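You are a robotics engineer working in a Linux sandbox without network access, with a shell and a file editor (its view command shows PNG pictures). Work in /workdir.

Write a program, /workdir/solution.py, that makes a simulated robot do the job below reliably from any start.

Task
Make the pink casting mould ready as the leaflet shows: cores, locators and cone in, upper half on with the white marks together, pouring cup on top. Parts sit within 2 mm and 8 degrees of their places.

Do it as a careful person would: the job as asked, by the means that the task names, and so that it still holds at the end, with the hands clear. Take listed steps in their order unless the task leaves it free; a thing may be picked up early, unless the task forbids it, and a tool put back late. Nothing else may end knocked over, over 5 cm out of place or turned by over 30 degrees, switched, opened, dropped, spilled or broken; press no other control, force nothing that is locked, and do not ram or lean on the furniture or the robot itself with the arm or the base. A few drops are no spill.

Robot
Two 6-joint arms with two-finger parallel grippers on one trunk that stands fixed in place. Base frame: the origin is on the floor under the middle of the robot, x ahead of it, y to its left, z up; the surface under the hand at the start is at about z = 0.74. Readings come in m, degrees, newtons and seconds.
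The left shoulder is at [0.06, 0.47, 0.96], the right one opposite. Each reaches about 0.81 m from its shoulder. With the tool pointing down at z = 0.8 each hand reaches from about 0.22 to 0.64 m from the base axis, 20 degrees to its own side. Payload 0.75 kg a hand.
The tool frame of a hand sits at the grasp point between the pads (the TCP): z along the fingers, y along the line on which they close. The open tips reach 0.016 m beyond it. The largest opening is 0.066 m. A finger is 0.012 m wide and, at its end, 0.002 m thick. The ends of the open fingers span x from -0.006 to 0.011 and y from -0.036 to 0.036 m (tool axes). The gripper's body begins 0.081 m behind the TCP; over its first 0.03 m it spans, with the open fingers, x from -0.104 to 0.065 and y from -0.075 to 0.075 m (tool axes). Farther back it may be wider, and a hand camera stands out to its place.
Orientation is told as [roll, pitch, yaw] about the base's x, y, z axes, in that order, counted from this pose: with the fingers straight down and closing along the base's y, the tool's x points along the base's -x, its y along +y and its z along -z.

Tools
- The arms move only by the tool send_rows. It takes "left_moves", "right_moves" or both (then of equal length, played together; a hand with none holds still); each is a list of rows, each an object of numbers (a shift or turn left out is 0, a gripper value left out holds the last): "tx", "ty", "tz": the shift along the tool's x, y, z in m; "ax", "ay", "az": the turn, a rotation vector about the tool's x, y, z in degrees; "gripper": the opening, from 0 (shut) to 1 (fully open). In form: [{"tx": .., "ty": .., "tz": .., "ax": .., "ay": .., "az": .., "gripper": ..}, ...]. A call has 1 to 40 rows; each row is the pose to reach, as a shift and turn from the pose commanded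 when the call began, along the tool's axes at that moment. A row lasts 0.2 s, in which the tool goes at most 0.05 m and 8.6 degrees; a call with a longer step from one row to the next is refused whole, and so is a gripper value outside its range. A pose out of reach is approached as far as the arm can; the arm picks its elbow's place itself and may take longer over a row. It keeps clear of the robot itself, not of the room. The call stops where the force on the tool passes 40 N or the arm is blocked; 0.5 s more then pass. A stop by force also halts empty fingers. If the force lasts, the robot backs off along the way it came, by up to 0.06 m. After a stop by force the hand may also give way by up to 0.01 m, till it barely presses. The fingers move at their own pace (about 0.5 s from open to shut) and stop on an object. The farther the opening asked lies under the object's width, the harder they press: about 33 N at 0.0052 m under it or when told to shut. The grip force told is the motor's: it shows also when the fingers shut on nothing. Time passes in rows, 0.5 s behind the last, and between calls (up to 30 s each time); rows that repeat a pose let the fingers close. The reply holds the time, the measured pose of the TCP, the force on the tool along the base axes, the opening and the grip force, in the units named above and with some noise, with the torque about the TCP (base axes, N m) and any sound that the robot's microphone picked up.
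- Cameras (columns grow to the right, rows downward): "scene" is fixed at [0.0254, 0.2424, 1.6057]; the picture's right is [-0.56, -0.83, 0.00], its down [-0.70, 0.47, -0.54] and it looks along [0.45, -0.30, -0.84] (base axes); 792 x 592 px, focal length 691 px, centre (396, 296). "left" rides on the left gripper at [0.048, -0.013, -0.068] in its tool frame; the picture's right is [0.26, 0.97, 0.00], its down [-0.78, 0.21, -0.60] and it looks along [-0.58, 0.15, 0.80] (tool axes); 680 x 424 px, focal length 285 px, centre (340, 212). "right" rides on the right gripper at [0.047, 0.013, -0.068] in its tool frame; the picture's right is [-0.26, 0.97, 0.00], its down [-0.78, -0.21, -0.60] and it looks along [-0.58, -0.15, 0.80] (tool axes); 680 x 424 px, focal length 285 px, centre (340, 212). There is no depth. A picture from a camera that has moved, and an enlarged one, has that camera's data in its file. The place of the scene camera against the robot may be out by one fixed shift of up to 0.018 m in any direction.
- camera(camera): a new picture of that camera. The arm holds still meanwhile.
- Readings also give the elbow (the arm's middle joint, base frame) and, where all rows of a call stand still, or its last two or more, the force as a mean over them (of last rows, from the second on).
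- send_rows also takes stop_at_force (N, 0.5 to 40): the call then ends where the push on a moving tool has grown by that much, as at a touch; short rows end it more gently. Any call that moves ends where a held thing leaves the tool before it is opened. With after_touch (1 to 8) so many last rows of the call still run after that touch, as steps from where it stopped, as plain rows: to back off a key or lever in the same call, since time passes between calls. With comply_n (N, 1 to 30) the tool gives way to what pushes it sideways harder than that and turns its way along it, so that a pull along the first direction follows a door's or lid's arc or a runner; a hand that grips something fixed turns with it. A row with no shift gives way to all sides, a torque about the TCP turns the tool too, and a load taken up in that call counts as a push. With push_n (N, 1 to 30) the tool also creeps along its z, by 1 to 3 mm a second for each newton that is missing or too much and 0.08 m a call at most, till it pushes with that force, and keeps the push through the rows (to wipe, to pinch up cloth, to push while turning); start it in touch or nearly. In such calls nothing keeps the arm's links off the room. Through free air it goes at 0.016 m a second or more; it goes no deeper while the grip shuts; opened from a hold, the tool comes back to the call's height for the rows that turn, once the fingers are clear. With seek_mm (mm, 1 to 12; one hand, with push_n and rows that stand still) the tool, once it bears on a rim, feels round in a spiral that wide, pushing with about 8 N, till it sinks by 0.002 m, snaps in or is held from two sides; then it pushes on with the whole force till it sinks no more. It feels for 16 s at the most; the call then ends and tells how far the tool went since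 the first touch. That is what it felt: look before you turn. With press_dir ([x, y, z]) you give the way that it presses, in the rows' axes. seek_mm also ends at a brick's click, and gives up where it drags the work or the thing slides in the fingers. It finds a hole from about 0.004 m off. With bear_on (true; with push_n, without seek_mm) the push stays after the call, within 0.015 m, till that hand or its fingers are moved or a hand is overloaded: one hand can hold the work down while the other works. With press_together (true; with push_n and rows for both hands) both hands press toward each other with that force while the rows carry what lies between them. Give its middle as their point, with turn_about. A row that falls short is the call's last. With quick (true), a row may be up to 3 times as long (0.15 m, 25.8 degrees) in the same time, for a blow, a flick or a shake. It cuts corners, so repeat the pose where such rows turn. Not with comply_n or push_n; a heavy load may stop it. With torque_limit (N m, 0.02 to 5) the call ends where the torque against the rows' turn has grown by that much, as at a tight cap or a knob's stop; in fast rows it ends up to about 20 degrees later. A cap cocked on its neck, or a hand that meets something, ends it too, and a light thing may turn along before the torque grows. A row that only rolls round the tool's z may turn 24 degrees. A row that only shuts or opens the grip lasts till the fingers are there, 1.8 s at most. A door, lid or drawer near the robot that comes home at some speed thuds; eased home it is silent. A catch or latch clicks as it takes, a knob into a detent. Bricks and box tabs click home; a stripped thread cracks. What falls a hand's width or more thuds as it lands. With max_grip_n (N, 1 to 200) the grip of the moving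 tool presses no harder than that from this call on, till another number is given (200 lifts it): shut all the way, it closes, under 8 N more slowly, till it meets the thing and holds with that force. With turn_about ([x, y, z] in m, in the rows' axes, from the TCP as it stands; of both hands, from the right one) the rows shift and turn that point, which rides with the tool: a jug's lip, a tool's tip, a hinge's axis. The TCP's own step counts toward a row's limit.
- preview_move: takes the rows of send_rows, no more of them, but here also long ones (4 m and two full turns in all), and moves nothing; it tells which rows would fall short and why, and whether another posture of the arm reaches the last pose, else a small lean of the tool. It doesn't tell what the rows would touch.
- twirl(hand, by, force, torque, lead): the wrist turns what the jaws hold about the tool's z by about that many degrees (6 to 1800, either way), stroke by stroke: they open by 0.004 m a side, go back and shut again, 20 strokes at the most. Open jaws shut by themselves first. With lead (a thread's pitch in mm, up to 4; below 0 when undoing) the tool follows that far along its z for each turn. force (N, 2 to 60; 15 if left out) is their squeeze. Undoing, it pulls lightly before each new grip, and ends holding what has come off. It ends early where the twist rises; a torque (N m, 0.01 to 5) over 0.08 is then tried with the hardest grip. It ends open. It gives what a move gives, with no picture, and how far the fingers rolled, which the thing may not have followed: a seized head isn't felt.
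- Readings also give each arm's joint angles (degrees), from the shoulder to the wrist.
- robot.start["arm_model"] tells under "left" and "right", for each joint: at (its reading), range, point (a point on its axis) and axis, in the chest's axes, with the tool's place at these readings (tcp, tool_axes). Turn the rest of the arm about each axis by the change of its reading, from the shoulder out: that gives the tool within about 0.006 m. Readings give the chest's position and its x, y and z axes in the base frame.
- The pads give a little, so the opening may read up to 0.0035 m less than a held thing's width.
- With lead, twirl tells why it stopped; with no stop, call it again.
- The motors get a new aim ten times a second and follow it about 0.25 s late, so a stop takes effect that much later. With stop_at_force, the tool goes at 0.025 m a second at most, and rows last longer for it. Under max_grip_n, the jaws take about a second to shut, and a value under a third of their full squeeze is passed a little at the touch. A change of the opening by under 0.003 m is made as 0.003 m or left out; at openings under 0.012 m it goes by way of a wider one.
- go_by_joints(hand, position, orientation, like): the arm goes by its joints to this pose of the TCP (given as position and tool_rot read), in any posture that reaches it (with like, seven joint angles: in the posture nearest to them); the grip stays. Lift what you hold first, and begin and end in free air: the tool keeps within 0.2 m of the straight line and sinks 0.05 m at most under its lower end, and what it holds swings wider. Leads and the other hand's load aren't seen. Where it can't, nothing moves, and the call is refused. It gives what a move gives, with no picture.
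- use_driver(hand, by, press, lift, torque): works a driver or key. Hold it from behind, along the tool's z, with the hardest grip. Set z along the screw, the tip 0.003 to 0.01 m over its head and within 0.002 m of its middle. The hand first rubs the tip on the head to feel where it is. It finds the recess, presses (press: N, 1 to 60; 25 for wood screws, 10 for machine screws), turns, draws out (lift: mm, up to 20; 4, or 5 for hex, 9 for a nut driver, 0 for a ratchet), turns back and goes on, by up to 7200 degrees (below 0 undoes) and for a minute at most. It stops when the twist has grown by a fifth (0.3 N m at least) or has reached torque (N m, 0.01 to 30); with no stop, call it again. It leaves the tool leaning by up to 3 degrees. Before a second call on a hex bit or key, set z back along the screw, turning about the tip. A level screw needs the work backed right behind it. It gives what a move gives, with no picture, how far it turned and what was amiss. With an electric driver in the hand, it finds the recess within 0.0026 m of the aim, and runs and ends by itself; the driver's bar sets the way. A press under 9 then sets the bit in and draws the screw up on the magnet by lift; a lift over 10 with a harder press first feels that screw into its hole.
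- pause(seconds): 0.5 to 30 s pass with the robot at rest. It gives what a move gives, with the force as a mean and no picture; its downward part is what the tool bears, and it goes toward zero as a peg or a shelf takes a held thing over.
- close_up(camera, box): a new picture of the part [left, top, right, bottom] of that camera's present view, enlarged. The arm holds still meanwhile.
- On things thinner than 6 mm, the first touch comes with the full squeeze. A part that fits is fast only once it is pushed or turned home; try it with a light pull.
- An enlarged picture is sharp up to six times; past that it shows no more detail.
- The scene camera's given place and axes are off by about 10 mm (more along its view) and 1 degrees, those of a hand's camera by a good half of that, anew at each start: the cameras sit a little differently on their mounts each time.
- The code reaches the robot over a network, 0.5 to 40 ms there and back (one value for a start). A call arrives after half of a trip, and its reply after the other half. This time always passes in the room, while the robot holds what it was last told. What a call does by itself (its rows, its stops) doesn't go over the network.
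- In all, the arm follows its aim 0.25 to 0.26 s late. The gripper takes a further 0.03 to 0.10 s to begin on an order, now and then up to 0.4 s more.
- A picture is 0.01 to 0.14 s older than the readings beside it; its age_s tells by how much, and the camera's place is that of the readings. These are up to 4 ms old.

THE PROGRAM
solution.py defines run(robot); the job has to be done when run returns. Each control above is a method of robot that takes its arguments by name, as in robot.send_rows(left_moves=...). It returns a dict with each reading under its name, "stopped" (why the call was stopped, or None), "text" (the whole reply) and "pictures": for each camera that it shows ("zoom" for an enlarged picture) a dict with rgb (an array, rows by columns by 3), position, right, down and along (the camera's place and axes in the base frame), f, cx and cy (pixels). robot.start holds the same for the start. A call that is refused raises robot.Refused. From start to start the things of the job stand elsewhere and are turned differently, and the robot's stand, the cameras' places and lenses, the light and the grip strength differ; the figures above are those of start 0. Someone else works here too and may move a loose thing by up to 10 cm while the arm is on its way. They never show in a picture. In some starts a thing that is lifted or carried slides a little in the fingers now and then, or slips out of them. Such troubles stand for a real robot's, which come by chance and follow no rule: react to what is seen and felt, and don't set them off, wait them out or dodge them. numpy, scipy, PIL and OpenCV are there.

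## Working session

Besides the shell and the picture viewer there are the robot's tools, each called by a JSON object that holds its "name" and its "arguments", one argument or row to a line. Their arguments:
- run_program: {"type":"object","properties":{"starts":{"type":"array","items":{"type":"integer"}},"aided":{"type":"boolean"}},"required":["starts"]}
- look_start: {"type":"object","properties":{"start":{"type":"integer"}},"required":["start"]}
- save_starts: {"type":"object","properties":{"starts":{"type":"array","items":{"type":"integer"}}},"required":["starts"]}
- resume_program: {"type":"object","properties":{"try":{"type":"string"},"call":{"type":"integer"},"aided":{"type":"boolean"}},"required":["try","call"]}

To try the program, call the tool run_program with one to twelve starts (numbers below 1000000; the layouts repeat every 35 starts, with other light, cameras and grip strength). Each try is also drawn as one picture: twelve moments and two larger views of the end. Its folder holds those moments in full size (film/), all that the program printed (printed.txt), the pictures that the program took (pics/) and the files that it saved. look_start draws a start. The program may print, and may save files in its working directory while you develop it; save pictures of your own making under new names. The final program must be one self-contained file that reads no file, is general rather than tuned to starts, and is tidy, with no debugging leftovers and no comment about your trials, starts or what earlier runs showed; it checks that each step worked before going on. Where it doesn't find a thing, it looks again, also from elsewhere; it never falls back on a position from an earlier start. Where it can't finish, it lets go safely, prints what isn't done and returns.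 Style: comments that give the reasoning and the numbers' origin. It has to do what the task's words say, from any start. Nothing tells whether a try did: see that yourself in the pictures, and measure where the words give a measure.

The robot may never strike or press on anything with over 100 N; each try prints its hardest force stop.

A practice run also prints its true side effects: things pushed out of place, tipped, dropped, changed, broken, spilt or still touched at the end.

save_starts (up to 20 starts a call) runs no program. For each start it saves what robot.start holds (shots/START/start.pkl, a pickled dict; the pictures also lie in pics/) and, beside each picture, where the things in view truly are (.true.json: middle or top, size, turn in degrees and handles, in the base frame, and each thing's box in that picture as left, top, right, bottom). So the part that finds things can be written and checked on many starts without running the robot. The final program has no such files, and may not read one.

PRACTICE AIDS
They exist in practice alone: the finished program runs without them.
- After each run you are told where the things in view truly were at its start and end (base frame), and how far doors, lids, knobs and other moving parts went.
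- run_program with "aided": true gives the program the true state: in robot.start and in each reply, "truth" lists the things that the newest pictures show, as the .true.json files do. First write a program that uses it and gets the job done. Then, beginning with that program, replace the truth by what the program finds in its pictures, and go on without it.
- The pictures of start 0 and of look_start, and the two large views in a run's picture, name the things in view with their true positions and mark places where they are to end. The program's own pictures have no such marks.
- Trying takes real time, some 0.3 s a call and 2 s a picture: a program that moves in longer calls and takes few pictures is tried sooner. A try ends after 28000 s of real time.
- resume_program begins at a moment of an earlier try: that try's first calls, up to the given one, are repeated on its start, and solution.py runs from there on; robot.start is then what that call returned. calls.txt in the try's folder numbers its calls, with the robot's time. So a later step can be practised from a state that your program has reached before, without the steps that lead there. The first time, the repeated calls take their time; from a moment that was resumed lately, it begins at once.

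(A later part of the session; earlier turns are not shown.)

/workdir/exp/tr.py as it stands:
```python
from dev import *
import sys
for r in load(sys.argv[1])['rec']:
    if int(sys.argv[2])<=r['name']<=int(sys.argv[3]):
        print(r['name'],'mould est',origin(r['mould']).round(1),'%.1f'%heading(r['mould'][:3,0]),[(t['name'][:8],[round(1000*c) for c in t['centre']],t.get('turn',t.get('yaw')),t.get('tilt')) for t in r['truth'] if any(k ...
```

View /workdir/v/m.png

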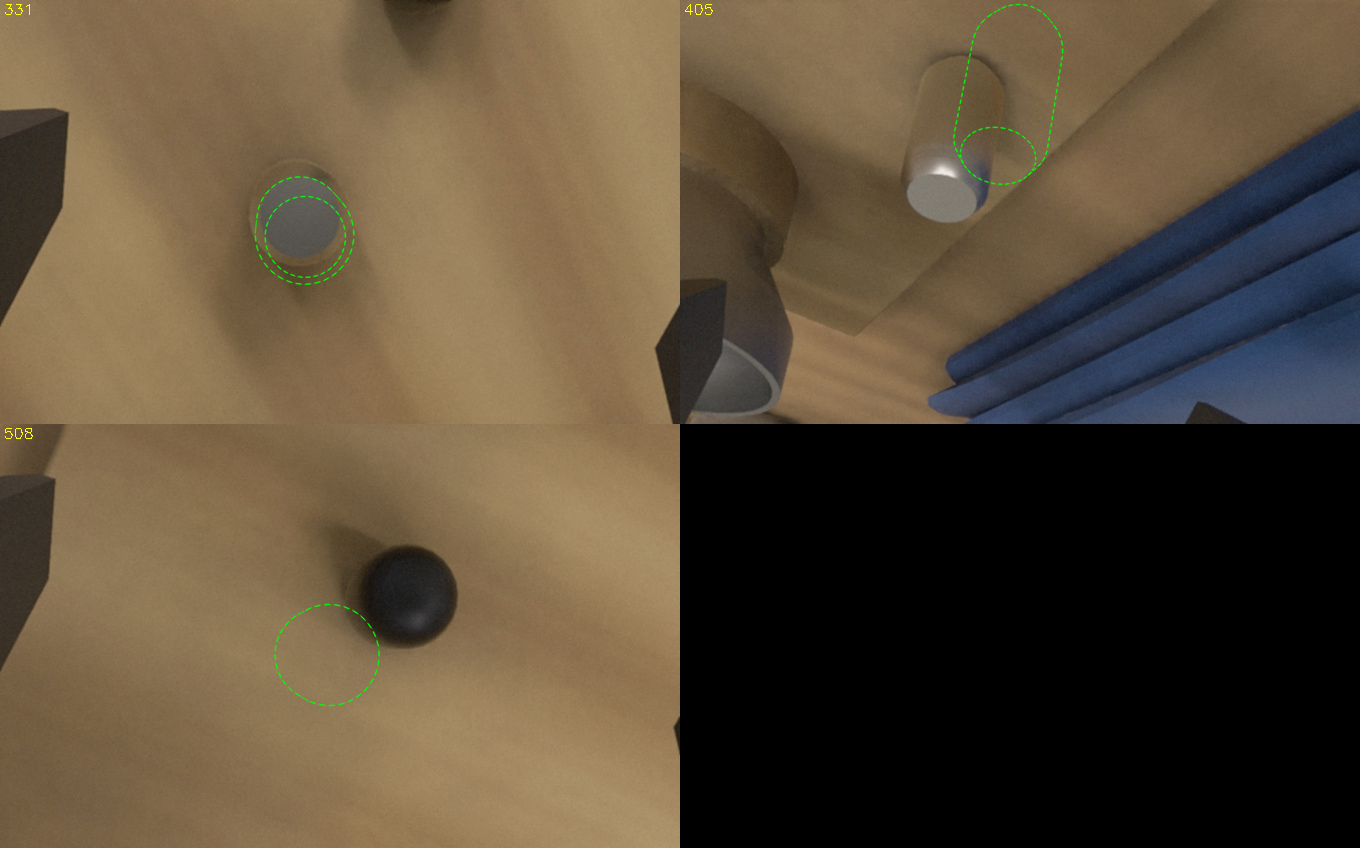

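```bash
cd /workdir && grep -v TEXT runs/030_start77/log.txt | awk '($1+0>=140 && $1+0<=420)' | grep -E "learn|seek|INSERT" | cut -c1-100; ./py exp/tr.py 030_start77 150 420 lower | awk 'NR%9==0' | cut -c1-120
```

```text
 150 INSERT cone [ 0.  0. -6.] tilt 0 camup
 152   learn right [-0.1  0.4 -0.4  0.   0.   0. ] True
 155   learn right [-0.   0.2  0.3  0.  -0.   0. ] True
 165   learn right [-0.1 -0.1 -0.   0.   0.  -0. ] True
 175 INSERT drop core [ 36.8 -36.8 -10. ] tilt 20 camdown
 177   learn right [-0.2 -0.   0.1 -0.   0.1  0. ] True
 180   learn right [ 0.1  0.1  0.2  0.1  0.1 -0.1] True
 189   learn right [ 0.1 -0.4  0.4  0.   0.   0.1] True
 196 INSERT drop core [ 36.8  36.8 -10. ] tilt 20 camdown
 198   learn right [-0.3 -0.4 -0.3 -0.1  0.   0. ] True
 201   learn right [-0.1 -0.2 -0.3  0.  -0.   0. ] True
 210   seek [-0.2 -0.2 -8.   0.5 -0.2 -0. ] dt 12
 215   learn right [ 0.9  0.2  0.1  0.  -0.   0. ] True
 223 INSERT drop core [-36.8  36.8 -10. ] tilt 21 camup
 225   learn right [ 0.8  0.1 -0.6 -0.3  0.   0. ] True
 228   learn right [ 0.1  0.4 -0.4 -0.2  0.   0.1] True
 241   learn right [ 0.1  0.1 -0.1 -0.2  0.1  0. ] True
 288 INSERT drop core [-36.8 -36.8 -10. ] tilt 16 camdown
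 290   learn right [ 2.1 -2.6 -0.2  0.2 -0.1 -0.4] True
 293   learn right [ 1.4 -1.4  0.1  0.2  0.  -0.4] True
 303   learn right [ 0.8 -1.3  0.1  0.2 -0.  -0.3] True
 313 INSERT round core [  0. -56. -10.] tilt 15 camup
 315   learn left [ 3.  -2.7 -0.1  0.3 -0.1 -0.3] True
 318   learn left [ 0.6 -0.7 -0.7  0.2  0.2 -0.1] True
 329   learn left [ 0.3 -0.6  0.1  0.1  0.1 -0.1] True
 344 INSERT round core [ 56.  -0. -10.] tilt 20 camup
 347   learn left [ 0.2 -0.4 -1.   0.   0.4 -0. ] True
 350   learn left [ 0.1 -0.2 -0.8 -0.   0.3 -0.1] True
 359   learn left [-0.  -0.3 -0.3 -0.   0.3 -0.2] True
 386 INSERT round core [  0.  56. -10.] tilt 45 camup
 389   learn right [ 1.4 -1.2  0.1  0.  -0.1 -0.4] True
 392   learn right [-0.  -0.6  0.  -0.   0.  -0.2] True
 402   learn right [ 0.4 -0.5  0.3  0.  -0.1 -0.2] True
 420 INSERT round core [-56.   0. -10.] tilt 41 camup
177 mould est [453.4 -74.5 772. ] -180.0 [('lower mo', [460, -73, 762], -90.0, 0)]
201 mould est [453.4 -74.4 772. ] -180.0 [('lower mo', [460, -73, 762], -90.0, 0)]
241 mould est [453.8 -74.4 772. ] -179.9 [('lower mo', [460, -73, 762], -90.0, 0)]
290 mould est [453.8 -74.4 772. ] -179.9 [('lower mo', [462, -76, 762], -90.0, 0)]
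318 mould est [455.6 -77.1 772. ] 179.6 [('lower mo', [462, -76, 762], -90.0, 0)]
349 mould est [455.8 -78.1 772. ] 179.6 [('lower mo', [462, -76, 762], -90.0, 0)]
389 mould est [455.6 -78.1 772. ] 179.6 [('lower mo', [462, -76, 762], -91.0, 0)]
420 mould est [455.3 -78.1 772. ] 179.6 [('lower mo', [462, -76, 762], -91.0, 0)]
```

```bash
cd /workdir && md5sum solution.py old/solution_clean_031.py && wc -l solution.py src/*.py && ls runs | tail -15
```

```text
4dd824b6ebb8c24b69f0fd9606872ce7  solution.py
4dd824b6ebb8c24b69f0fd9606872ce7  old/solution_clean_031.py
  2396 solution.py
   179 src/a_geometry.py
   162 src/b_shapes.py
   346 src/c_vision.py
   182 src/c_wparts.py
   342 src/d_arm.py
   245 src/e_space.py
   205 src/f_plan.py
   409 src/g_scene.py
   326 src/h_job.py
  4792 total
031_start96
031_start97
031_start98
032_start100
032_start101
032_start102
032_start103
032_start104
032_start105
032_start106
032_start107
032_start108
032_start109
032_start110
032_start111
```

```bash
cd /workdir && cat src/h_job.py
```

```text
# ---------------------------------------------------------------------------
# The job
# ---------------------------------------------------------------------------

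class Job:
    def __init__(self, robot):
        self.scene = Scene(robot)
        self.mishaps = (Blocked, robot.Refused)
        self.arm = None
        # The part in the hand, in the hand's frame; the grip's width; where it may be set down.
        self.held, self.width, self.stages = None, 0.0, None
        # Since a part last went home: the hand's poses in the grips tried, and the steps left.
        self.grips, self.patience = [], 0
        self.ready_to_close = False

    def undone(self):
        return [kind for kind in LEAFLET_ORDER if self.scene.empty_seats(kind)]

    def work(self):
        """Take one step after another. A part needs two, and two more for each change of grip."""
        seated, stopped = -1, False
        while self.undone():
            if len(self.scene.seated) > seated:
                seated, self.patience, self.grips = len(self.scene.seated), 60, []
            self.patience -= 1
            if self.patience < 0:
                raise GivenUp("too many tries have failed")
            try:
                if stopped:
                    self.back_off()
                stopped = False
                self.step(self.undone()[0])
            except self.mishaps:
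                stopped = True

    def step(self, kind):
        scene = self.scene
        if not scene.calibrated:
            scene.prepare()
        elif self.held:
            self.deliver()
        elif not scene.mapped:
            scene.map_bench()
        elif scene.covered:
            self.fetch(UPPER)
        elif kind is UPPER and not self.ready_to_close:
            self.ready_to_close = scene.inspect() and self.undone()[0] is UPPER
        else:
            self.fetch(kind)

    def back_off(self):
        for arm in self.scene.unparked:
            arm.line(shift(z=30) @ arm.hand, 10)
            arm.restate_aim()

    def fetch(self, kind):
        scene = self.scene
        if not scene.lying_about(kind):
            scene.search(kind)
        seats = [scene.mould @ seat for seat in scene.empty_seats(kind)]
        if not seats:
            return
        hand = origin(scene.unparked[0].hand)
        parts = sorted(scene.lying_about(kind), key=lambda part: length(part.middle - hand))
        spots = scene.bench.free_spots(scene.ground(), kind)
        for part in parts:
            ground = scene.ground(without=part)
            plan = plan_transfer(scene.arms, kind, part.frame, seats, spots, ground, self.grips)
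            if plan:
                self.arm, hand, self.width, part.frame, targets, left = plan
                self.stages = targets[len(seats):], left[len(seats):]
                return self.pick(part, hand)
        for part in parts if kind is not UPPER else []:
            plan = plan_pinch(scene.arms, kind, part.frame, scene.ground(without=part), self.grips)
            if plan:
                (self.arm, hand, self.width), self.stages = plan, None
                return self.pick(part, hand)
        if not parts:
            raise GivenUp(f"no {kind.name} can be found")
        # If there is no way to reach a part, most likely it or the bench has been misjudged.
        scene.mapped = False
        self.patience -= 11

    def pick(self, part, hand):
        scene, arm = self.scene, self.arm
        scene.use(arm)
        self.grips.append(hand)
        ground, hold = scene.ground(), inverse(part.frame) @ hand
        # From 40 mm up the part shows between the open fingers.
        rise = np.clip(10 - ground.clearance(hand, hand_points(WIDEST_GAP)), 40, 70)
        travel(arm, shift(z=rise) @ hand, ground, WIDEST_GAP)
        seen = scene.confirm(arm, part)
        if seen is None:
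            return scene.lose(part)
        hand = seen.frame @ hold
        arm.grip(opening_for(self.width))
        arm.line(hand, 7)
        arm.settle(hand, 1.2, 4)
        # The pads centre the part and square it up; the rest of the hand's miss stays.
        miss = step_between(np.eye(4), inverse(arm.hand) @ hand) * [1, 0, 1, 0, 1, 1]
        arm.grip(0)
        if not self.gripping():
            self.let_go()
            return scene.lose(part)
        scene.loose.remove(part)
        self.held = Part(part.kind, nudged(np.eye(4), miss) @ inverse(hold))
        arm.load = part.kind.mass
        self.lift(seen.frame)

    def lift(self, frame):
        """Lift the part from this pose. A heavy one goes up to its full height at once, as the
        arm may be too weak for that farther out; if it doesn't rise, it isn't dragged along."""
        arm = self.arm
        up = shift(z=max(MOULD_TOP + 42 - origin(frame)[Z] if arm.load else 0, 30)) @ arm.hand
        for _ in range(3):
            arm.line(up, 8)
            if origin(up)[Z] - origin(arm.hand)[Z] < 10:
                return
        self.scene.lose(self.set_down(frame))

    def gripping(self):
        """The thinnest part is 13 mm across, and the pads give by up to 3.5 mm."""
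        return 7 < self.arm.gap < self.width + 3

    def let_go(self):
        arm = self.arm
        arm.follow(arm.angles[None], free=False)
        arm.grip(max(opening_for(self.width), arm.gap + 8))
        self.held, arm.load = None, 0.0
        arm.line(shift(z=35) @ arm.hand, 8)

    def see_held(self, sunk=-1):
        """Measure how the part sits in the fingers; gives the fit's score."""
        arm, kind = self.arm, self.held.kind
        part, solid = self.held.carried_by(arm.hand), Above(kind.solid, sunk)
        view = arm.picture() if kind is UPPER else arm.picture(part.middle, 1.8 * kind.height)
        (ahead, across, along), up, still = arm.hand[:3, :3].T, part.frame[:3, Z], np.zeros(3)
        # It can slide along the pads and swing between them, but hardly do anything else.
        lever = part.corners.mean(0) - origin(arm.hand) + 4 * along
        freedom = [np.r_[ahead, still], np.r_[0.3 * across, still], np.r_[along, still]]
        turns = [2 * across, 0.5 * np.cross(across, up)] + [4 * up] * (kind is DROP)
        freedom += [np.r_[np.radians(np.cross(turn, lever)), turn] for turn in turns]
        frame, score = fit_solid(solid, part.frame, [view], np.array(freedom), 6, 0.6)
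        for wider in (3, 8):
            found = fit_solid(solid, part.frame, [view], wider * np.array(freedom), 8, 0.6)
            # A wider search always scores a little better, so it counts only if it does so clearly.
            if found[1] > score + 0.08:
                frame, score = found
        marked = turned_to_mark([view], frame) if kind is UPPER else None
        if score > LEAST_SCORE:
            self.held = Part(kind, inverse(arm.hand) @ (frame if marked is None else marked))
        return score

    def hand_for(self, goal, height):
        """The hand's pose that has the held part so high over the goal."""
        return shift(z=height) @ goal @ inverse(self.held.frame)

    def can_put(self, goal):
        """Whether the hand can still bring the part there, now that it may have slid."""
        hands = self.hand_for(goal, 0)[None]
        return np.isfinite(put_costs(self.arm, hands, self.scene.ground(), -2)[0])

    def carry_over(self, goal, height):
        travel(self.arm, self.hand_for(goal, height), self.scene.ground(), held=self.held)

    def deliver(self):
        scene, arm, kind = self.scene, self.arm, self.held.kind
        if not self.gripping():
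            part, self.held, arm.load = self.held.carried_by(arm.hand), None, 0.0
            return scene.lose(part.carried_by(shift(z=BOARD_TOP + 10 - part.middle[Z])))
        too_soon = kind is UPPER and not self.ready_to_close
        if too_soon or self.stages is None or self.see_held() < LEAST_SCORE:
            return self.set_aside()
        seats = [scene.mould @ seat for seat in scene.empty_seats(kind)]
        put = plan_put(arm, kind, self.held.frame, np.concatenate([seats, self.stages[0]]),
                       np.r_[np.zeros(len(seats)), self.stages[1]], scene.ground())
        if put is None:
            return self.set_aside()
        number, goal = put
        if number < len(seats):
            return self.insert(inverse(scene.mould) @ goal)
        self.carry_over(goal, 25)
        self.see_held()
        if self.can_put(goal):
            scene.loose.append(self.set_down(goal))

    def set_down(self, goal):
        """Lower the part the last bit and let go; gives it as it should now stand."""
        arm = self.arm
        arm.line(self.hand_for(goal, 4), 6)
        arm.line(self.hand_for(goal, -1), 2, free=False)
        part = self.held.carried_by(arm.hand).settled()
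        self.let_go()
        return part

    def put_away(self):
        """Set the part down on a free spot within easy reach, if possible so that it rests."""
        scene, part = self.scene, self.held.carried_by(self.arm.hand)
        ground = scene.ground()
        spots = scene.bench.free_spots(ground, part.kind)
        spot, turn = grid(np.arange(len(spots)), np.arange(0, 360, 30.0))
        # Within 480 mm of a shoulder the hand can lean any way.
        far = np.min([length(spots - shoulder) for shoulder in SHOULDERS.values()], 0) - 480
        remoteness = (far.clip(0) / 60)**2 + length(spots - part.middle) / 300
        for posed in (part.righted(), part):
            foot = np.r_[posed.middle[:2], posed.corners[:, Z].min()]
            goals = shift_to(spots[spot]) @ about(Z, turn) @ shift_to(-foot) @ posed.frame
            costs = put_costs(self.arm, self.hand_for(goals, 2), ground, -2) + remoteness[spot]
            if np.isfinite(costs).any():
                self.carry_over(goals[costs.argmin()], 25)
                return self.set_down(goals[costs.argmin()])
        # With no spot in reach, it is lowered onto what lies under it.
        return self.set_down(shift(z=-ground.clearance(np.eye(4), part.skin)) @ part.frame)

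    def set_aside(self):
        """Put the part away and look at it afresh."""
        self.ready_to_close &= self.held.kind is not UPPER
        self.scene.lose(self.put_away())

    def see_mould(self):
        """The lower half's frame as it is seen past the held part, or None."""
        view = self.scene.masked(self.arm.picture(), [self.held.carried_by(self.arm.hand)])
        return self.scene.sight_mould(self.arm, view)

    def insert(self, seat):
        scene, arm, kind = self.scene, self.arm, self.held.kind
        entry, expected = ENTRIES[kind], scene.mould
        # The seated parts stand up to 18 mm over the top.
        self.carry_over(expected @ seat, max(kind.depth, entry) + 22)
        # The upper half hides the lower one; it goes by the look that was taken just before.
        if kind is not UPPER and self.see_mould() is None:
            self.set_aside()
            return scene.find_mould()
        if length(step_between(expected, scene.mould)) > 12:
            return
        for _ in range(3 if kind is UPPER else 5):
            goal = scene.mould @ seat
            if self.can_put(goal):
                arm.line(arm.swung_up(self.hand_for(goal, entry), 5), 5)
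                self.see_held()
                mould = None if kind is UPPER else self.see_mould()
                goal = (scene.mould if mould is None else mould) @ seat
            if not self.can_put(goal) or length(step_between(expected @ seat, goal)) > 12:
                return self.draw_back()
            if self.enter(goal):
                break
        else:
            if kind is not UPPER:
                self.draw_back()
                self.set_aside()
                # The seat may not be as empty as it is thought to be.
                return scene.inspect()
        self.ready_to_close = False
        self.let_go()
        self.check_seat(Part(kind, seat))

    def draw_back(self):
        """Along the part's own axis, since one that sits askew would else lift the mould."""
        axis = (self.arm.hand @ self.held.frame)[:3, Z]
        self.arm.line(shift_to(25 * axis * np.sign(axis[Z])) @ self.arm.hand, 5)

    def enter(self, goal):
        """One try at the hole; tells whether the part has gone home."""
        arm, kind = self.arm, self.held.kind
        entry = ENTRIES[kind]
        hover = arm.swung_up(self.hand_for(goal, entry), 5)
        miss = step_between(arm.hand, hover)
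        if length(miss[:3] * [1, 1, 0.8]) > 2.5 or length(miss[3:]) > 1.2:
            arm.line(hover, 3)
        arm.swing_in(origin(self.held.frame), origin(goal) + [0, 0, entry - 0.5])
        # The chamfers are 2.3 mm high at most; a part that has got past them is in its hole. One
        # that stands on the rim is pushed, and only then felt in, as a search that begins inside
        # the hole drags the mould about. From more than a chamfer away it would wander off.
        for how in (dict(push_n=6), dict(push_n=4, seek_mm=4)):
            miss = origin(arm.hand @ self.held.frame) - origin(goal)
            if abs(miss[Z] - entry) < 2.5 and length(miss[:2]) < 2.3:
                arm.press(**how)
        # In its hole it may jam as the hand pulls sideways; a fresh push from there frees it.
        for _ in range(2):
            if 1.3 < self.height_over(goal) < entry - 2:
                arm.line(shift(z=-1.5 - self.height_over(goal)) @ arm.hand, 2.5, free=False)
        # Pressed on the rim, the part may have slid up in the fingers; the picture shows that.
        felt = self.height_over(goal)
        self.see_held(entry if kind is not UPPER else -1)
        seen = self.height_over(goal)
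        # It can also wedge itself askew, a little short of its seat.
        askew = seen > 1 and lean(arm.hand @ self.held.frame) > 6
        return max(felt, seen) < min(entry / 2, 4) and not askew

    def height_over(self, goal):
        return origin(self.arm.hand @ self.held.frame)[Z] - origin(goal)[Z]

    def check_seat(self, part):
        """Look at the part that has just been let go in its seat; in doubt, look more closely."""
        scene = self.scene
        if part.kind in INSERTS:
            view = self.arm.picture()
            mould = scene.sight_mould(self.arm, view)
            if mould is not None and is_seated(part, [view.from_within(mould)]):
                return scene.seated.append(part)
        scene.lose(part.carried_by(scene.mould))

    def finish(self):
        """Leave the hands empty and clear of the work."""
        for _ in range(3):
            try:
                if self.held and self.gripping():
                    self.put_away()
                for arm in list(self.scene.unparked):
                    self.scene.park(arm)
                return
            except self.mishaps:
                continue


def run(robot):
    job = Job(robot)
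    try:
        job.work()
    except GivenUp as reason:
        print(f"Giving up: {reason}.")
    job.finish()
    for kind in job.undone():
        print(f"Not done: {len(job.scene.empty_seats(kind))} x {kind.name}")
```

```bash
cd /workdir && cat src/g_scene.py
```

```text
# ---------------------------------------------------------------------------
# Looking: what is known of the bench, and how it is kept up to date
# ---------------------------------------------------------------------------

# Each hand looks over its own half of the bench; one picture covers 400 mm from 300 mm up.
SURVEY_POINTS = [np.array([x, y, BOARD_TOP]) for row, y in enumerate((300, 110, -80, -300))
                 for x in (280, 430, 580)[::1 if row % 2 else -1]]
# An outline on the wood's grain alone scores about 0.15, a polished part 0.45 or more.
LEAST_SCORE = 0.28
# How far over its seat a part that misses its hole comes to rest.
ENTRIES = {CONE: 6, DROP: 10, ROUND: 9, LOCATOR: 6, UPPER: 13, CUP: 14}


class GivenUp(Exception):
    """The job can't be finished."""


class Part:
    def __init__(self, kind, frame):
        self.kind, self.frame = kind, frame

    def carried_by(self, frame):
        return Part(self.kind, frame @ self.frame)

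    @property
    def middle(self):
        return carry(self.frame, self.kind.middle[None])[0]

    @property
    def corners(self):
        return carry(self.frame, self.kind.solid.corners)

    @property
    def blocks(self):
        return [carry(self.frame, block) for block in self.kind.blocks]

    def misfit(self, frame):
        """How far its foot, its top or its pointed side lies from where that frame has them."""
        kind = self.kind
        points = np.array([[0, 0, 0], [0, 0, kind.height], [-kind.radius * kind.keyed, 0, 0]])
        return length(carry(variants(kind, self.frame), points) - carry(frame, points)).max(1).min()

    @property
    def skin(self):
        """Its corners, and points between them and its axis."""
        corners = self.kind.solid.corners
        return carry(self.frame, np.vstack([corners * [size, size, 1] for size in (1, 0.7, 0.35)]))

    def righted(self):
        """The part turned about its middle into the nearest resting pose."""
        frame, middle = self.frame, shift_to(self.kind.middle)
        turn = (self.kind.rest_of(frame, 180) - lean(frame)) * level(heading(frame[:3, Z]) + 90)
        return Part(self.kind, nudged(frame @ middle, np.r_[0, 0, 0, turn]) @ inverse(middle))

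    def settled(self):
        """The part put exactly into the resting pose, and on the surface, that it is near to."""
        part = self.righted()
        drops = np.array([TABLE_TOP, BOARD_TOP, MOULD_TOP]) - part.corners[:, Z].min()
        drop = drops[abs(drops).argmin()]
        near = abs(drop) < 4 and self.kind.rest_of(self.frame) is not None
        return part.carried_by(shift(z=drop)) if near else self


def is_seated(part, views):
    """Whether these views, given in the lower half's frame, show the part in its seat."""
    kind, seat = part.kind, part.frame
    top = part.corners[kind.solid.corners[:, Z] > kind.height - 2]
    tones = [pinkness(blurred(view.rgb, 0.7))[view.cover(top) & view.free > 0] for view in views]
    filled = min([(tone < 0).mean() for tone in tones if len(tone)], default=0) > 0.8
    solid = Above(kind.solid, ENTRIES[kind] + 1)
    _, home = fit_solid(solid, seat, views, spread_of(0.25, 0.3, 1, kind.keyed), 4, 0.6, 0.01)
    _, free = fit_solid(solid, shift(z=3) @ seat, views, spread_of(1, 3, 4, 3 * kind.keyed), 6, 0.6)
    # The freer fit always scores a little better, so it counts only if it does so clearly.
    return filled and home > max(free - 0.15, 0.65 if kind in (CONE, LOCATOR) else 0.25)


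class Scene:
    def __init__(self, robot):
        self.calibration, self.bench = Calibration(), Bench()
        self.arms = [Arm(robot, side, self.calibration) for side in ("right", "left")]
        self.unparked = list(self.arms)
        self.calibrated = self.mould_found = self.mapped = False
        # Loose parts are given in the base's frame, seated ones in the lower half's.
        self.loose, self.seated = [], []
        self.chance = np.random.default_rng(0)

    @property
    def mould(self):
        return self.calibration.mould()

    @property
    def closed(self):
        return not self.empty_seats(UPPER)

    @property
    def covered(self):
        """Whether the upper half lies on the lower one without being in its seat."""
        return any(length((part.middle - origin(self.mould))[:2]) < 2 * MOULD_RADIUS - 10
                   for part in self.lying_about(UPPER))

    def over_mould(self, point):
        return length((point - origin(self.mould))[:2]) < MOULD_RADIUS

    def parts(self):
        return self.loose + [part.carried_by(self.mould) for part in self.seated]

    def is_empty(self, seat):
        return all(length(origin(seat) - origin(part.frame)) > 1 for part in self.seated)

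    def empty_seats(self, kind):
        return [seat for seat in kind.seats if self.is_empty(seat)]

    def lying_about(self, kind):
        return [part for part in self.loose if part.kind is kind]

    def missing(self, kind):
        return max(len(self.empty_seats(kind)) - len(self.lying_about(kind)), 0)

    def ground(self, without=None):
        ground = HeightMap(self.bench.fixed)
        if self.mould_found:
            ground.add(carry(self.mould @ shift(z=-MOULD_THICKNESS), DISC.corners))
        for part in self.parts():
            if part is not without:
                for block in part.blocks:
                    ground.add(block, 2)
        return ground

    def high_ground(self):
        """The ground for an empty hand that looks about: an unknown part may stand anywhere."""
        ground = HeightMap(np.maximum(self.ground().heights, 790))
        if self.closed:
            ground.add(carry(self.mould @ shift(z=CUP.height + 10), DISC.corners), CUP.radius)
        return ground

    def park(self, arm):
        beside = hand_frame([380, 0.95 * SHOULDERS[arm.side][Y], 1000], 0.0, 0.0)
        travel(arm, beside, self.high_ground(), WIDEST_GAP)
        self.unparked.remove(arm)

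    def use(self, arm):
        """Only one arm is over the bench at a time."""
        for other in list(self.unparked):
            if other is not arm:
                self.park(other)
        self.unparked = [arm]

    def arm_for(self, point):
        return min(self.arms, key=lambda arm: length(point - SHOULDERS[arm.side])
                   - 50 * (arm in self.unparked))

    def look_at(self, arm, point, distance, slant, others=(), postures=()):
        """Bring the camera to see the point, some degrees from plumb and unlike these other
        views and postures. False if the arm can't."""
        self.use(arm)
        ground = self.high_ground()
        hands, sights, costs = viewpoints(arm, point, distance, ground)
        costs += ((angle_between(sights, DOWN) - slant) / 27)**2
        for view in others:
            costs += ((60 - angle_between(sights, point - view.eye)).clip(0) / 20)**2
        for angles in postures:
            costs += 3 * np.exp(-(length(arm.angles_for(hands) - angles) / 70)**2)
        # A little chance keeps a repeated look from being the very same.
        costs += self.chance.uniform(0, 0.3, len(costs))
        if not np.isfinite(costs).any():
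            return False
        try:
            travel(arm, hands[costs.argmin()], ground, WIDEST_GAP)
        except FellShort:
            return False
        return True

    @staticmethod
    def masked(view, parts):
        """Of the upper half only the neck is hidden, as a part may have fallen on its disc."""
        view = copy.copy(view)
        for part in parts:
            view.hide(part.blocks[-1], 1.5 * view.scale(part.middle))
        return view

    def sight_mould(self, arm, view):
        """The lower half's frame as this view shows it, or None. Corrects the calibration."""
        if self.closed:
            return self.sight_closed_mould(view)
        found, before = None, arm.hand
        if self.mould_found:
            bare = self.masked(view, [part.carried_by(self.mould) for part in self.seated])
            found = track_engraving(bare, match_engraving(bare, self.mould, 20, (-3, 0, 3)))
        # A hidden or shiny spot can tip the evidence by a point, so it must tip by clearly more.
        evidence = mark_evidence(view, found[0]) if found else np.zeros(4)
        turned = evidence.max() > evidence[0] + 1.6
        if turned or not (found and self.calibration.learn(arm.side, arm.angles, *found)):
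            found = find_lower_half(view, self.mould)
            if not found:
                return None
            # If the lower half has moved, the board with all that is on it may have done so too.
            self.mapped &= length(origin(found[0]) - origin(self.mould)) < 10
            self.calibration.release_mould(found[0])
            self.calibration.learn(arm.side, arm.angles, *found)
            self.mould_found = True
        view.place = arm.hand @ inverse(before) @ view.place
        return arm.hand @ inverse(before) @ found[0]

    def sight_closed_mould(self, view):
        """Once it is on, the upper half stands for the lower one."""
        guesses, neck = [self.mould], neck_pixel(view)
        if neck is not None:
            middle = view.on_plane(neck, MOULD_TOP + UPPER.height)
            guesses.append(shift(*(middle - origin(self.mould))[:2]) @ self.mould)
        fits = [fit_solid(DISC, guess, [view], spread_of(2, 1, 0), 6, 0.6) for guess in guesses]
        frame, score = max(fits, key=lambda fit: fit[1])
        if score < 0.45:
            return None
        self.calibration.release_mould(frame)
        return frame

    def find_mould(self):
        """Look for the lower half where it was last, or else from the bench's middle outwards."""
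        first = origin(self.mould) if self.mould_found else np.array([440, -40, MOULD_TOP])
        for point in [first, *sorted(SURVEY_POINTS, key=lambda point: length(point - first))]:
            arm = self.arm_for(point)
            if self.look_at(arm, point, 300, 0):
                if self.sight_mould(arm, arm.picture()) is not None:
                    return
        raise GivenUp("the lower half can't be found")

    def find_mount(self, arm):
        """The black fingertips may stand before something dark; then try over the bare board."""
        found = [arm.find_mount()]
        for point in SURVEY_POINTS[4:8]:
            if found[-1][0] < 0.8 and self.look_at(arm, point, 220, 20):
                found.append(arm.find_mount())
        arm.mount = max(found, key=lambda fit: fit[0])[1]

    def calibrate(self, arm):
        """Five sights of the lower half from unlike postures bring the model to about 0.5 mm."""
        postures = []
        for distance in (280, 200, 260, 200, 170, 300, 240, 200, 260):
            if len(postures) < 5 and self.look_at(arm, origin(self.mould), distance, 15,
                                                  postures=postures):
                if self.sight_mould(arm, arm.picture()) is not None:
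                    postures.append(arm.angles)
        if len(postures) < 3:
            self.find_mould()

    def prepare(self):
        for arm in self.arms:
            arm.restate_aim()
        for arm in self.arms:
            self.find_mount(arm)
        self.find_mould()
        for arm in self.arms:
            self.calibrate(arm)
        self.calibrated = True

    def map_bench(self):
        self.bench, self.loose = Bench(), []
        self.survey(SURVEY_POINTS)
        self.mapped = True

    def survey(self, points, least=0.25):
        """Map the bench around these points, and examine what may be a missing part."""
        views = []
        for point in points:
            arm = self.arm_for(point)
            if self.look_at(arm, point, 300, 0):
                views.append(arm.picture())
                if not self.closed and length(point - origin(self.mould)) < 150:
                    self.sight_mould(arm, views[-1])
        halves = [self.mould @ shift(z=-MOULD_THICKNESS)]
        halves += [part.frame for part in self.parts() if part.kind is UPPER]
        self.bench.take_in([self.masked(view, self.parts()) for view in views], halves)
        if self.missing(UPPER) and self.bench.upper_half_at is not None:
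            self.examine_upper_half(self.bench.upper_half_at)
        while True:
            count = sum(self.missing(kind) for kind in LEAFLET_ORDER if kind is not UPPER)
            points = self.bench.likely_parts(least)[:count]
            if not points:
                return
            hand = origin(self.unparked[0].hand)
            self.examine(min(points, key=lambda point: length(point - hand)))

    def search(self, kind, last_seen=None):
        """Look for a missing part: where it was last seen, then all over, each time less choosy."""
        if last_seen is not None and self.missing(kind):
            ring = last_seen * [1, 1, 0] + [0, 0, BOARD_TOP] + 70 * level(QUARTERS)
            self.survey(ring.clip([280, -330, 0], [580, 330, BOARD_TOP]))
        for least in (0.25, 0.18, 0.12):
            if self.missing(kind):
                offsets = self.chance.uniform(-40, 40, np.shape(SURVEY_POINTS)) * [1, 1, 0]
                self.survey(SURVEY_POINTS + offsets, least)

    def examine(self, point):
        """See from two sides what lies at the point, and note it if it is a part."""
        self.bench.dismiss(point, 17)
        if self.over_mould(point):
            # An insert shows about 10 mm over the lower half, the cup 30 mm over the upper one.
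            point = np.maximum(point, [*point[:2], MOULD_TOP + (50 if self.closed else 10)])
        arm, patches = self.arm_for(point), []
        for _ in range(3):
            views = [patch.view for patch in patches]
            if len(views) < 2 and self.look_at(arm, point, 170, 32, views):
                patch = Patch(self.masked(arm.picture(point, 100), self.parts()), point)
                if not patch.area and not patches:
                    return
                if patch.area:
                    patches.append(patch)
                    point = meeting_point([seen.sight for seen in patches], point)
        if len(patches) < 2:
            return
        kind, frame, score = recognise(patches, point, self.ground())
        # The shadow in the cup's ring passes for a black locator, though for a poor one.
        shadow = kind is LOCATOR and self.bench.in_ring(point)
        if score > (2 if shadow else 1) * LEAST_SCORE:
            part = Part(kind, frame).settled()
            self.bench.dismiss(part.middle, 2 * kind.radius)
            self.note(part)

    def forget_near(self, point):
        self.loose = [part for part in self.loose if length(part.middle - point) > 10]

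    def note(self, part):
        self.forget_near(part.middle)
        for seat in self.empty_seats(part.kind):
            if part.misfit(self.mould @ seat) < 2:
                return self.seated.append(Part(part.kind, seat))
        self.loose.append(part)

    def examine_upper_half(self, point):
        """Find the upper half near the point. It lies flat on the lower one only in its seat."""
        arm, sights, neck = self.arm_for(point), [], np.r_[point[:2], MOULD_TOP + 30]
        for _ in range(5):
            if not self.look_at(arm, neck - [0, 0, 20], 260, 30, [view for view, _ in sights]):
                continue
            view = arm.picture(neck - [0, 0, 20], 250)
            pixel = neck_pixel(view)
            if pixel is None:
                continue
            sights.append((view, view.rays(pixel)))
            neck, views = meeting_point(sights, neck), [view for view, _ in sights]
            if len(views) < 2:
                continue
            frame, score = fit_aslant(UPPER.solid, neck, UPPER.height, 7, views)
            frame = turned_to_mark(views, frame) if score > LEAST_SCORE else None
            if frame is not None:
                self.bench.dismiss(neck, MOULD_RADIUS)
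                shifted, turned = step_between(self.mould, frame).reshape(2, 3)
                if abs(shifted[Z]) < 1.8 and lean(frame) < 1 and length(turned) < 10:
                    self.calibration.release_mould(frame)
                    return self.seated.append(Part(UPPER, np.eye(4)))
                return self.loose.append(Part(UPPER, frame).settled())

    def inspect(self):
        """See from two sides or more which open seats are filled; False if some don't show."""
        kinds = [CUP] if self.closed else INSERTS
        parts = [Part(kind, seat) for kind in kinds for seat in kind.seats]
        middles, showings = np.array([part.middle for part in parts]), np.zeros(len(parts))
        point = carry(self.mould, middles).mean(0)
        arm, views, taken = self.arm_for(point), [], []
        for _ in range(4):
            if showings.min() < 2 and self.look_at(arm, point, 250, 35, taken):
                taken.append(arm.picture(point, 200))
                mould = self.sight_mould(arm, taken[-1])
                if mould is not None:
                    views.append(taken[-1].from_within(mould))
                    showings += views[-1].shows(middles)
        if not showings.all():
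            self.find_mould()
            return False
        filled = [part for part in parts if is_seated(part, views)]
        doubtful = [part for part in parts if part not in filled and not self.is_empty(part.frame)]
        hidden = [part for part in self.seated if self.closed and part.kind is not CUP]
        self.seated = hidden + filled
        for part in filled:
            self.forget_near(part.carried_by(self.mould).middle)
        for part in doubtful:
            self.examine(part.carried_by(self.mould).middle)
        if self.closed and not filled:
            # The cup may be wedged askew in the neck. An empty neck scores under 0.3 for that.
            frame, score = fit_aslant(Above(CUP.solid, 15), [0, 0, UPPER.height], 11, 12, views)
            if score > 0.45:
                self.note(Part(CUP, self.mould @ frame))
        return True

    def confirm(self, arm, part):
        """The part as a last look from just above shows it, or None if it has gone."""
        kind, resting = part.kind, part.kind.rest_of(part.frame) is not None
        view = arm.picture() if kind is UPPER else arm.picture(part.middle, 2 * kind.height + 20)
        freedom = spread_of(2, 0.5 if resting else 1.2, 0 if resting else 2,
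                            0 if kind is UPPER or lean(part.frame) < 1 and not kind.keyed else 5)
        frame, score = fit_solid(kind.solid, part.frame, [view], freedom, 6, 0.6)
        if kind is not UPPER:
            patch = Patch(view, part.middle)
            score *= patch.area > 0 and patch.share_inside(kind, frame)**0.5
        return Part(kind, frame) if score > LEAST_SCORE else None

    def lose(self, part):
        """The part is not known to be where it was thought to be."""
        self.loose = [other for other in self.loose if other is not part]
        if part.kind is UPPER:
            self.examine_upper_half(part.middle)
        else:
            if self.over_mould(part.middle):
                self.inspect()
            if all(length(other.middle - part.middle) > 6 for other in self.parts()):
                self.examine(part.middle)
        self.search(part.kind, part.middle)
```

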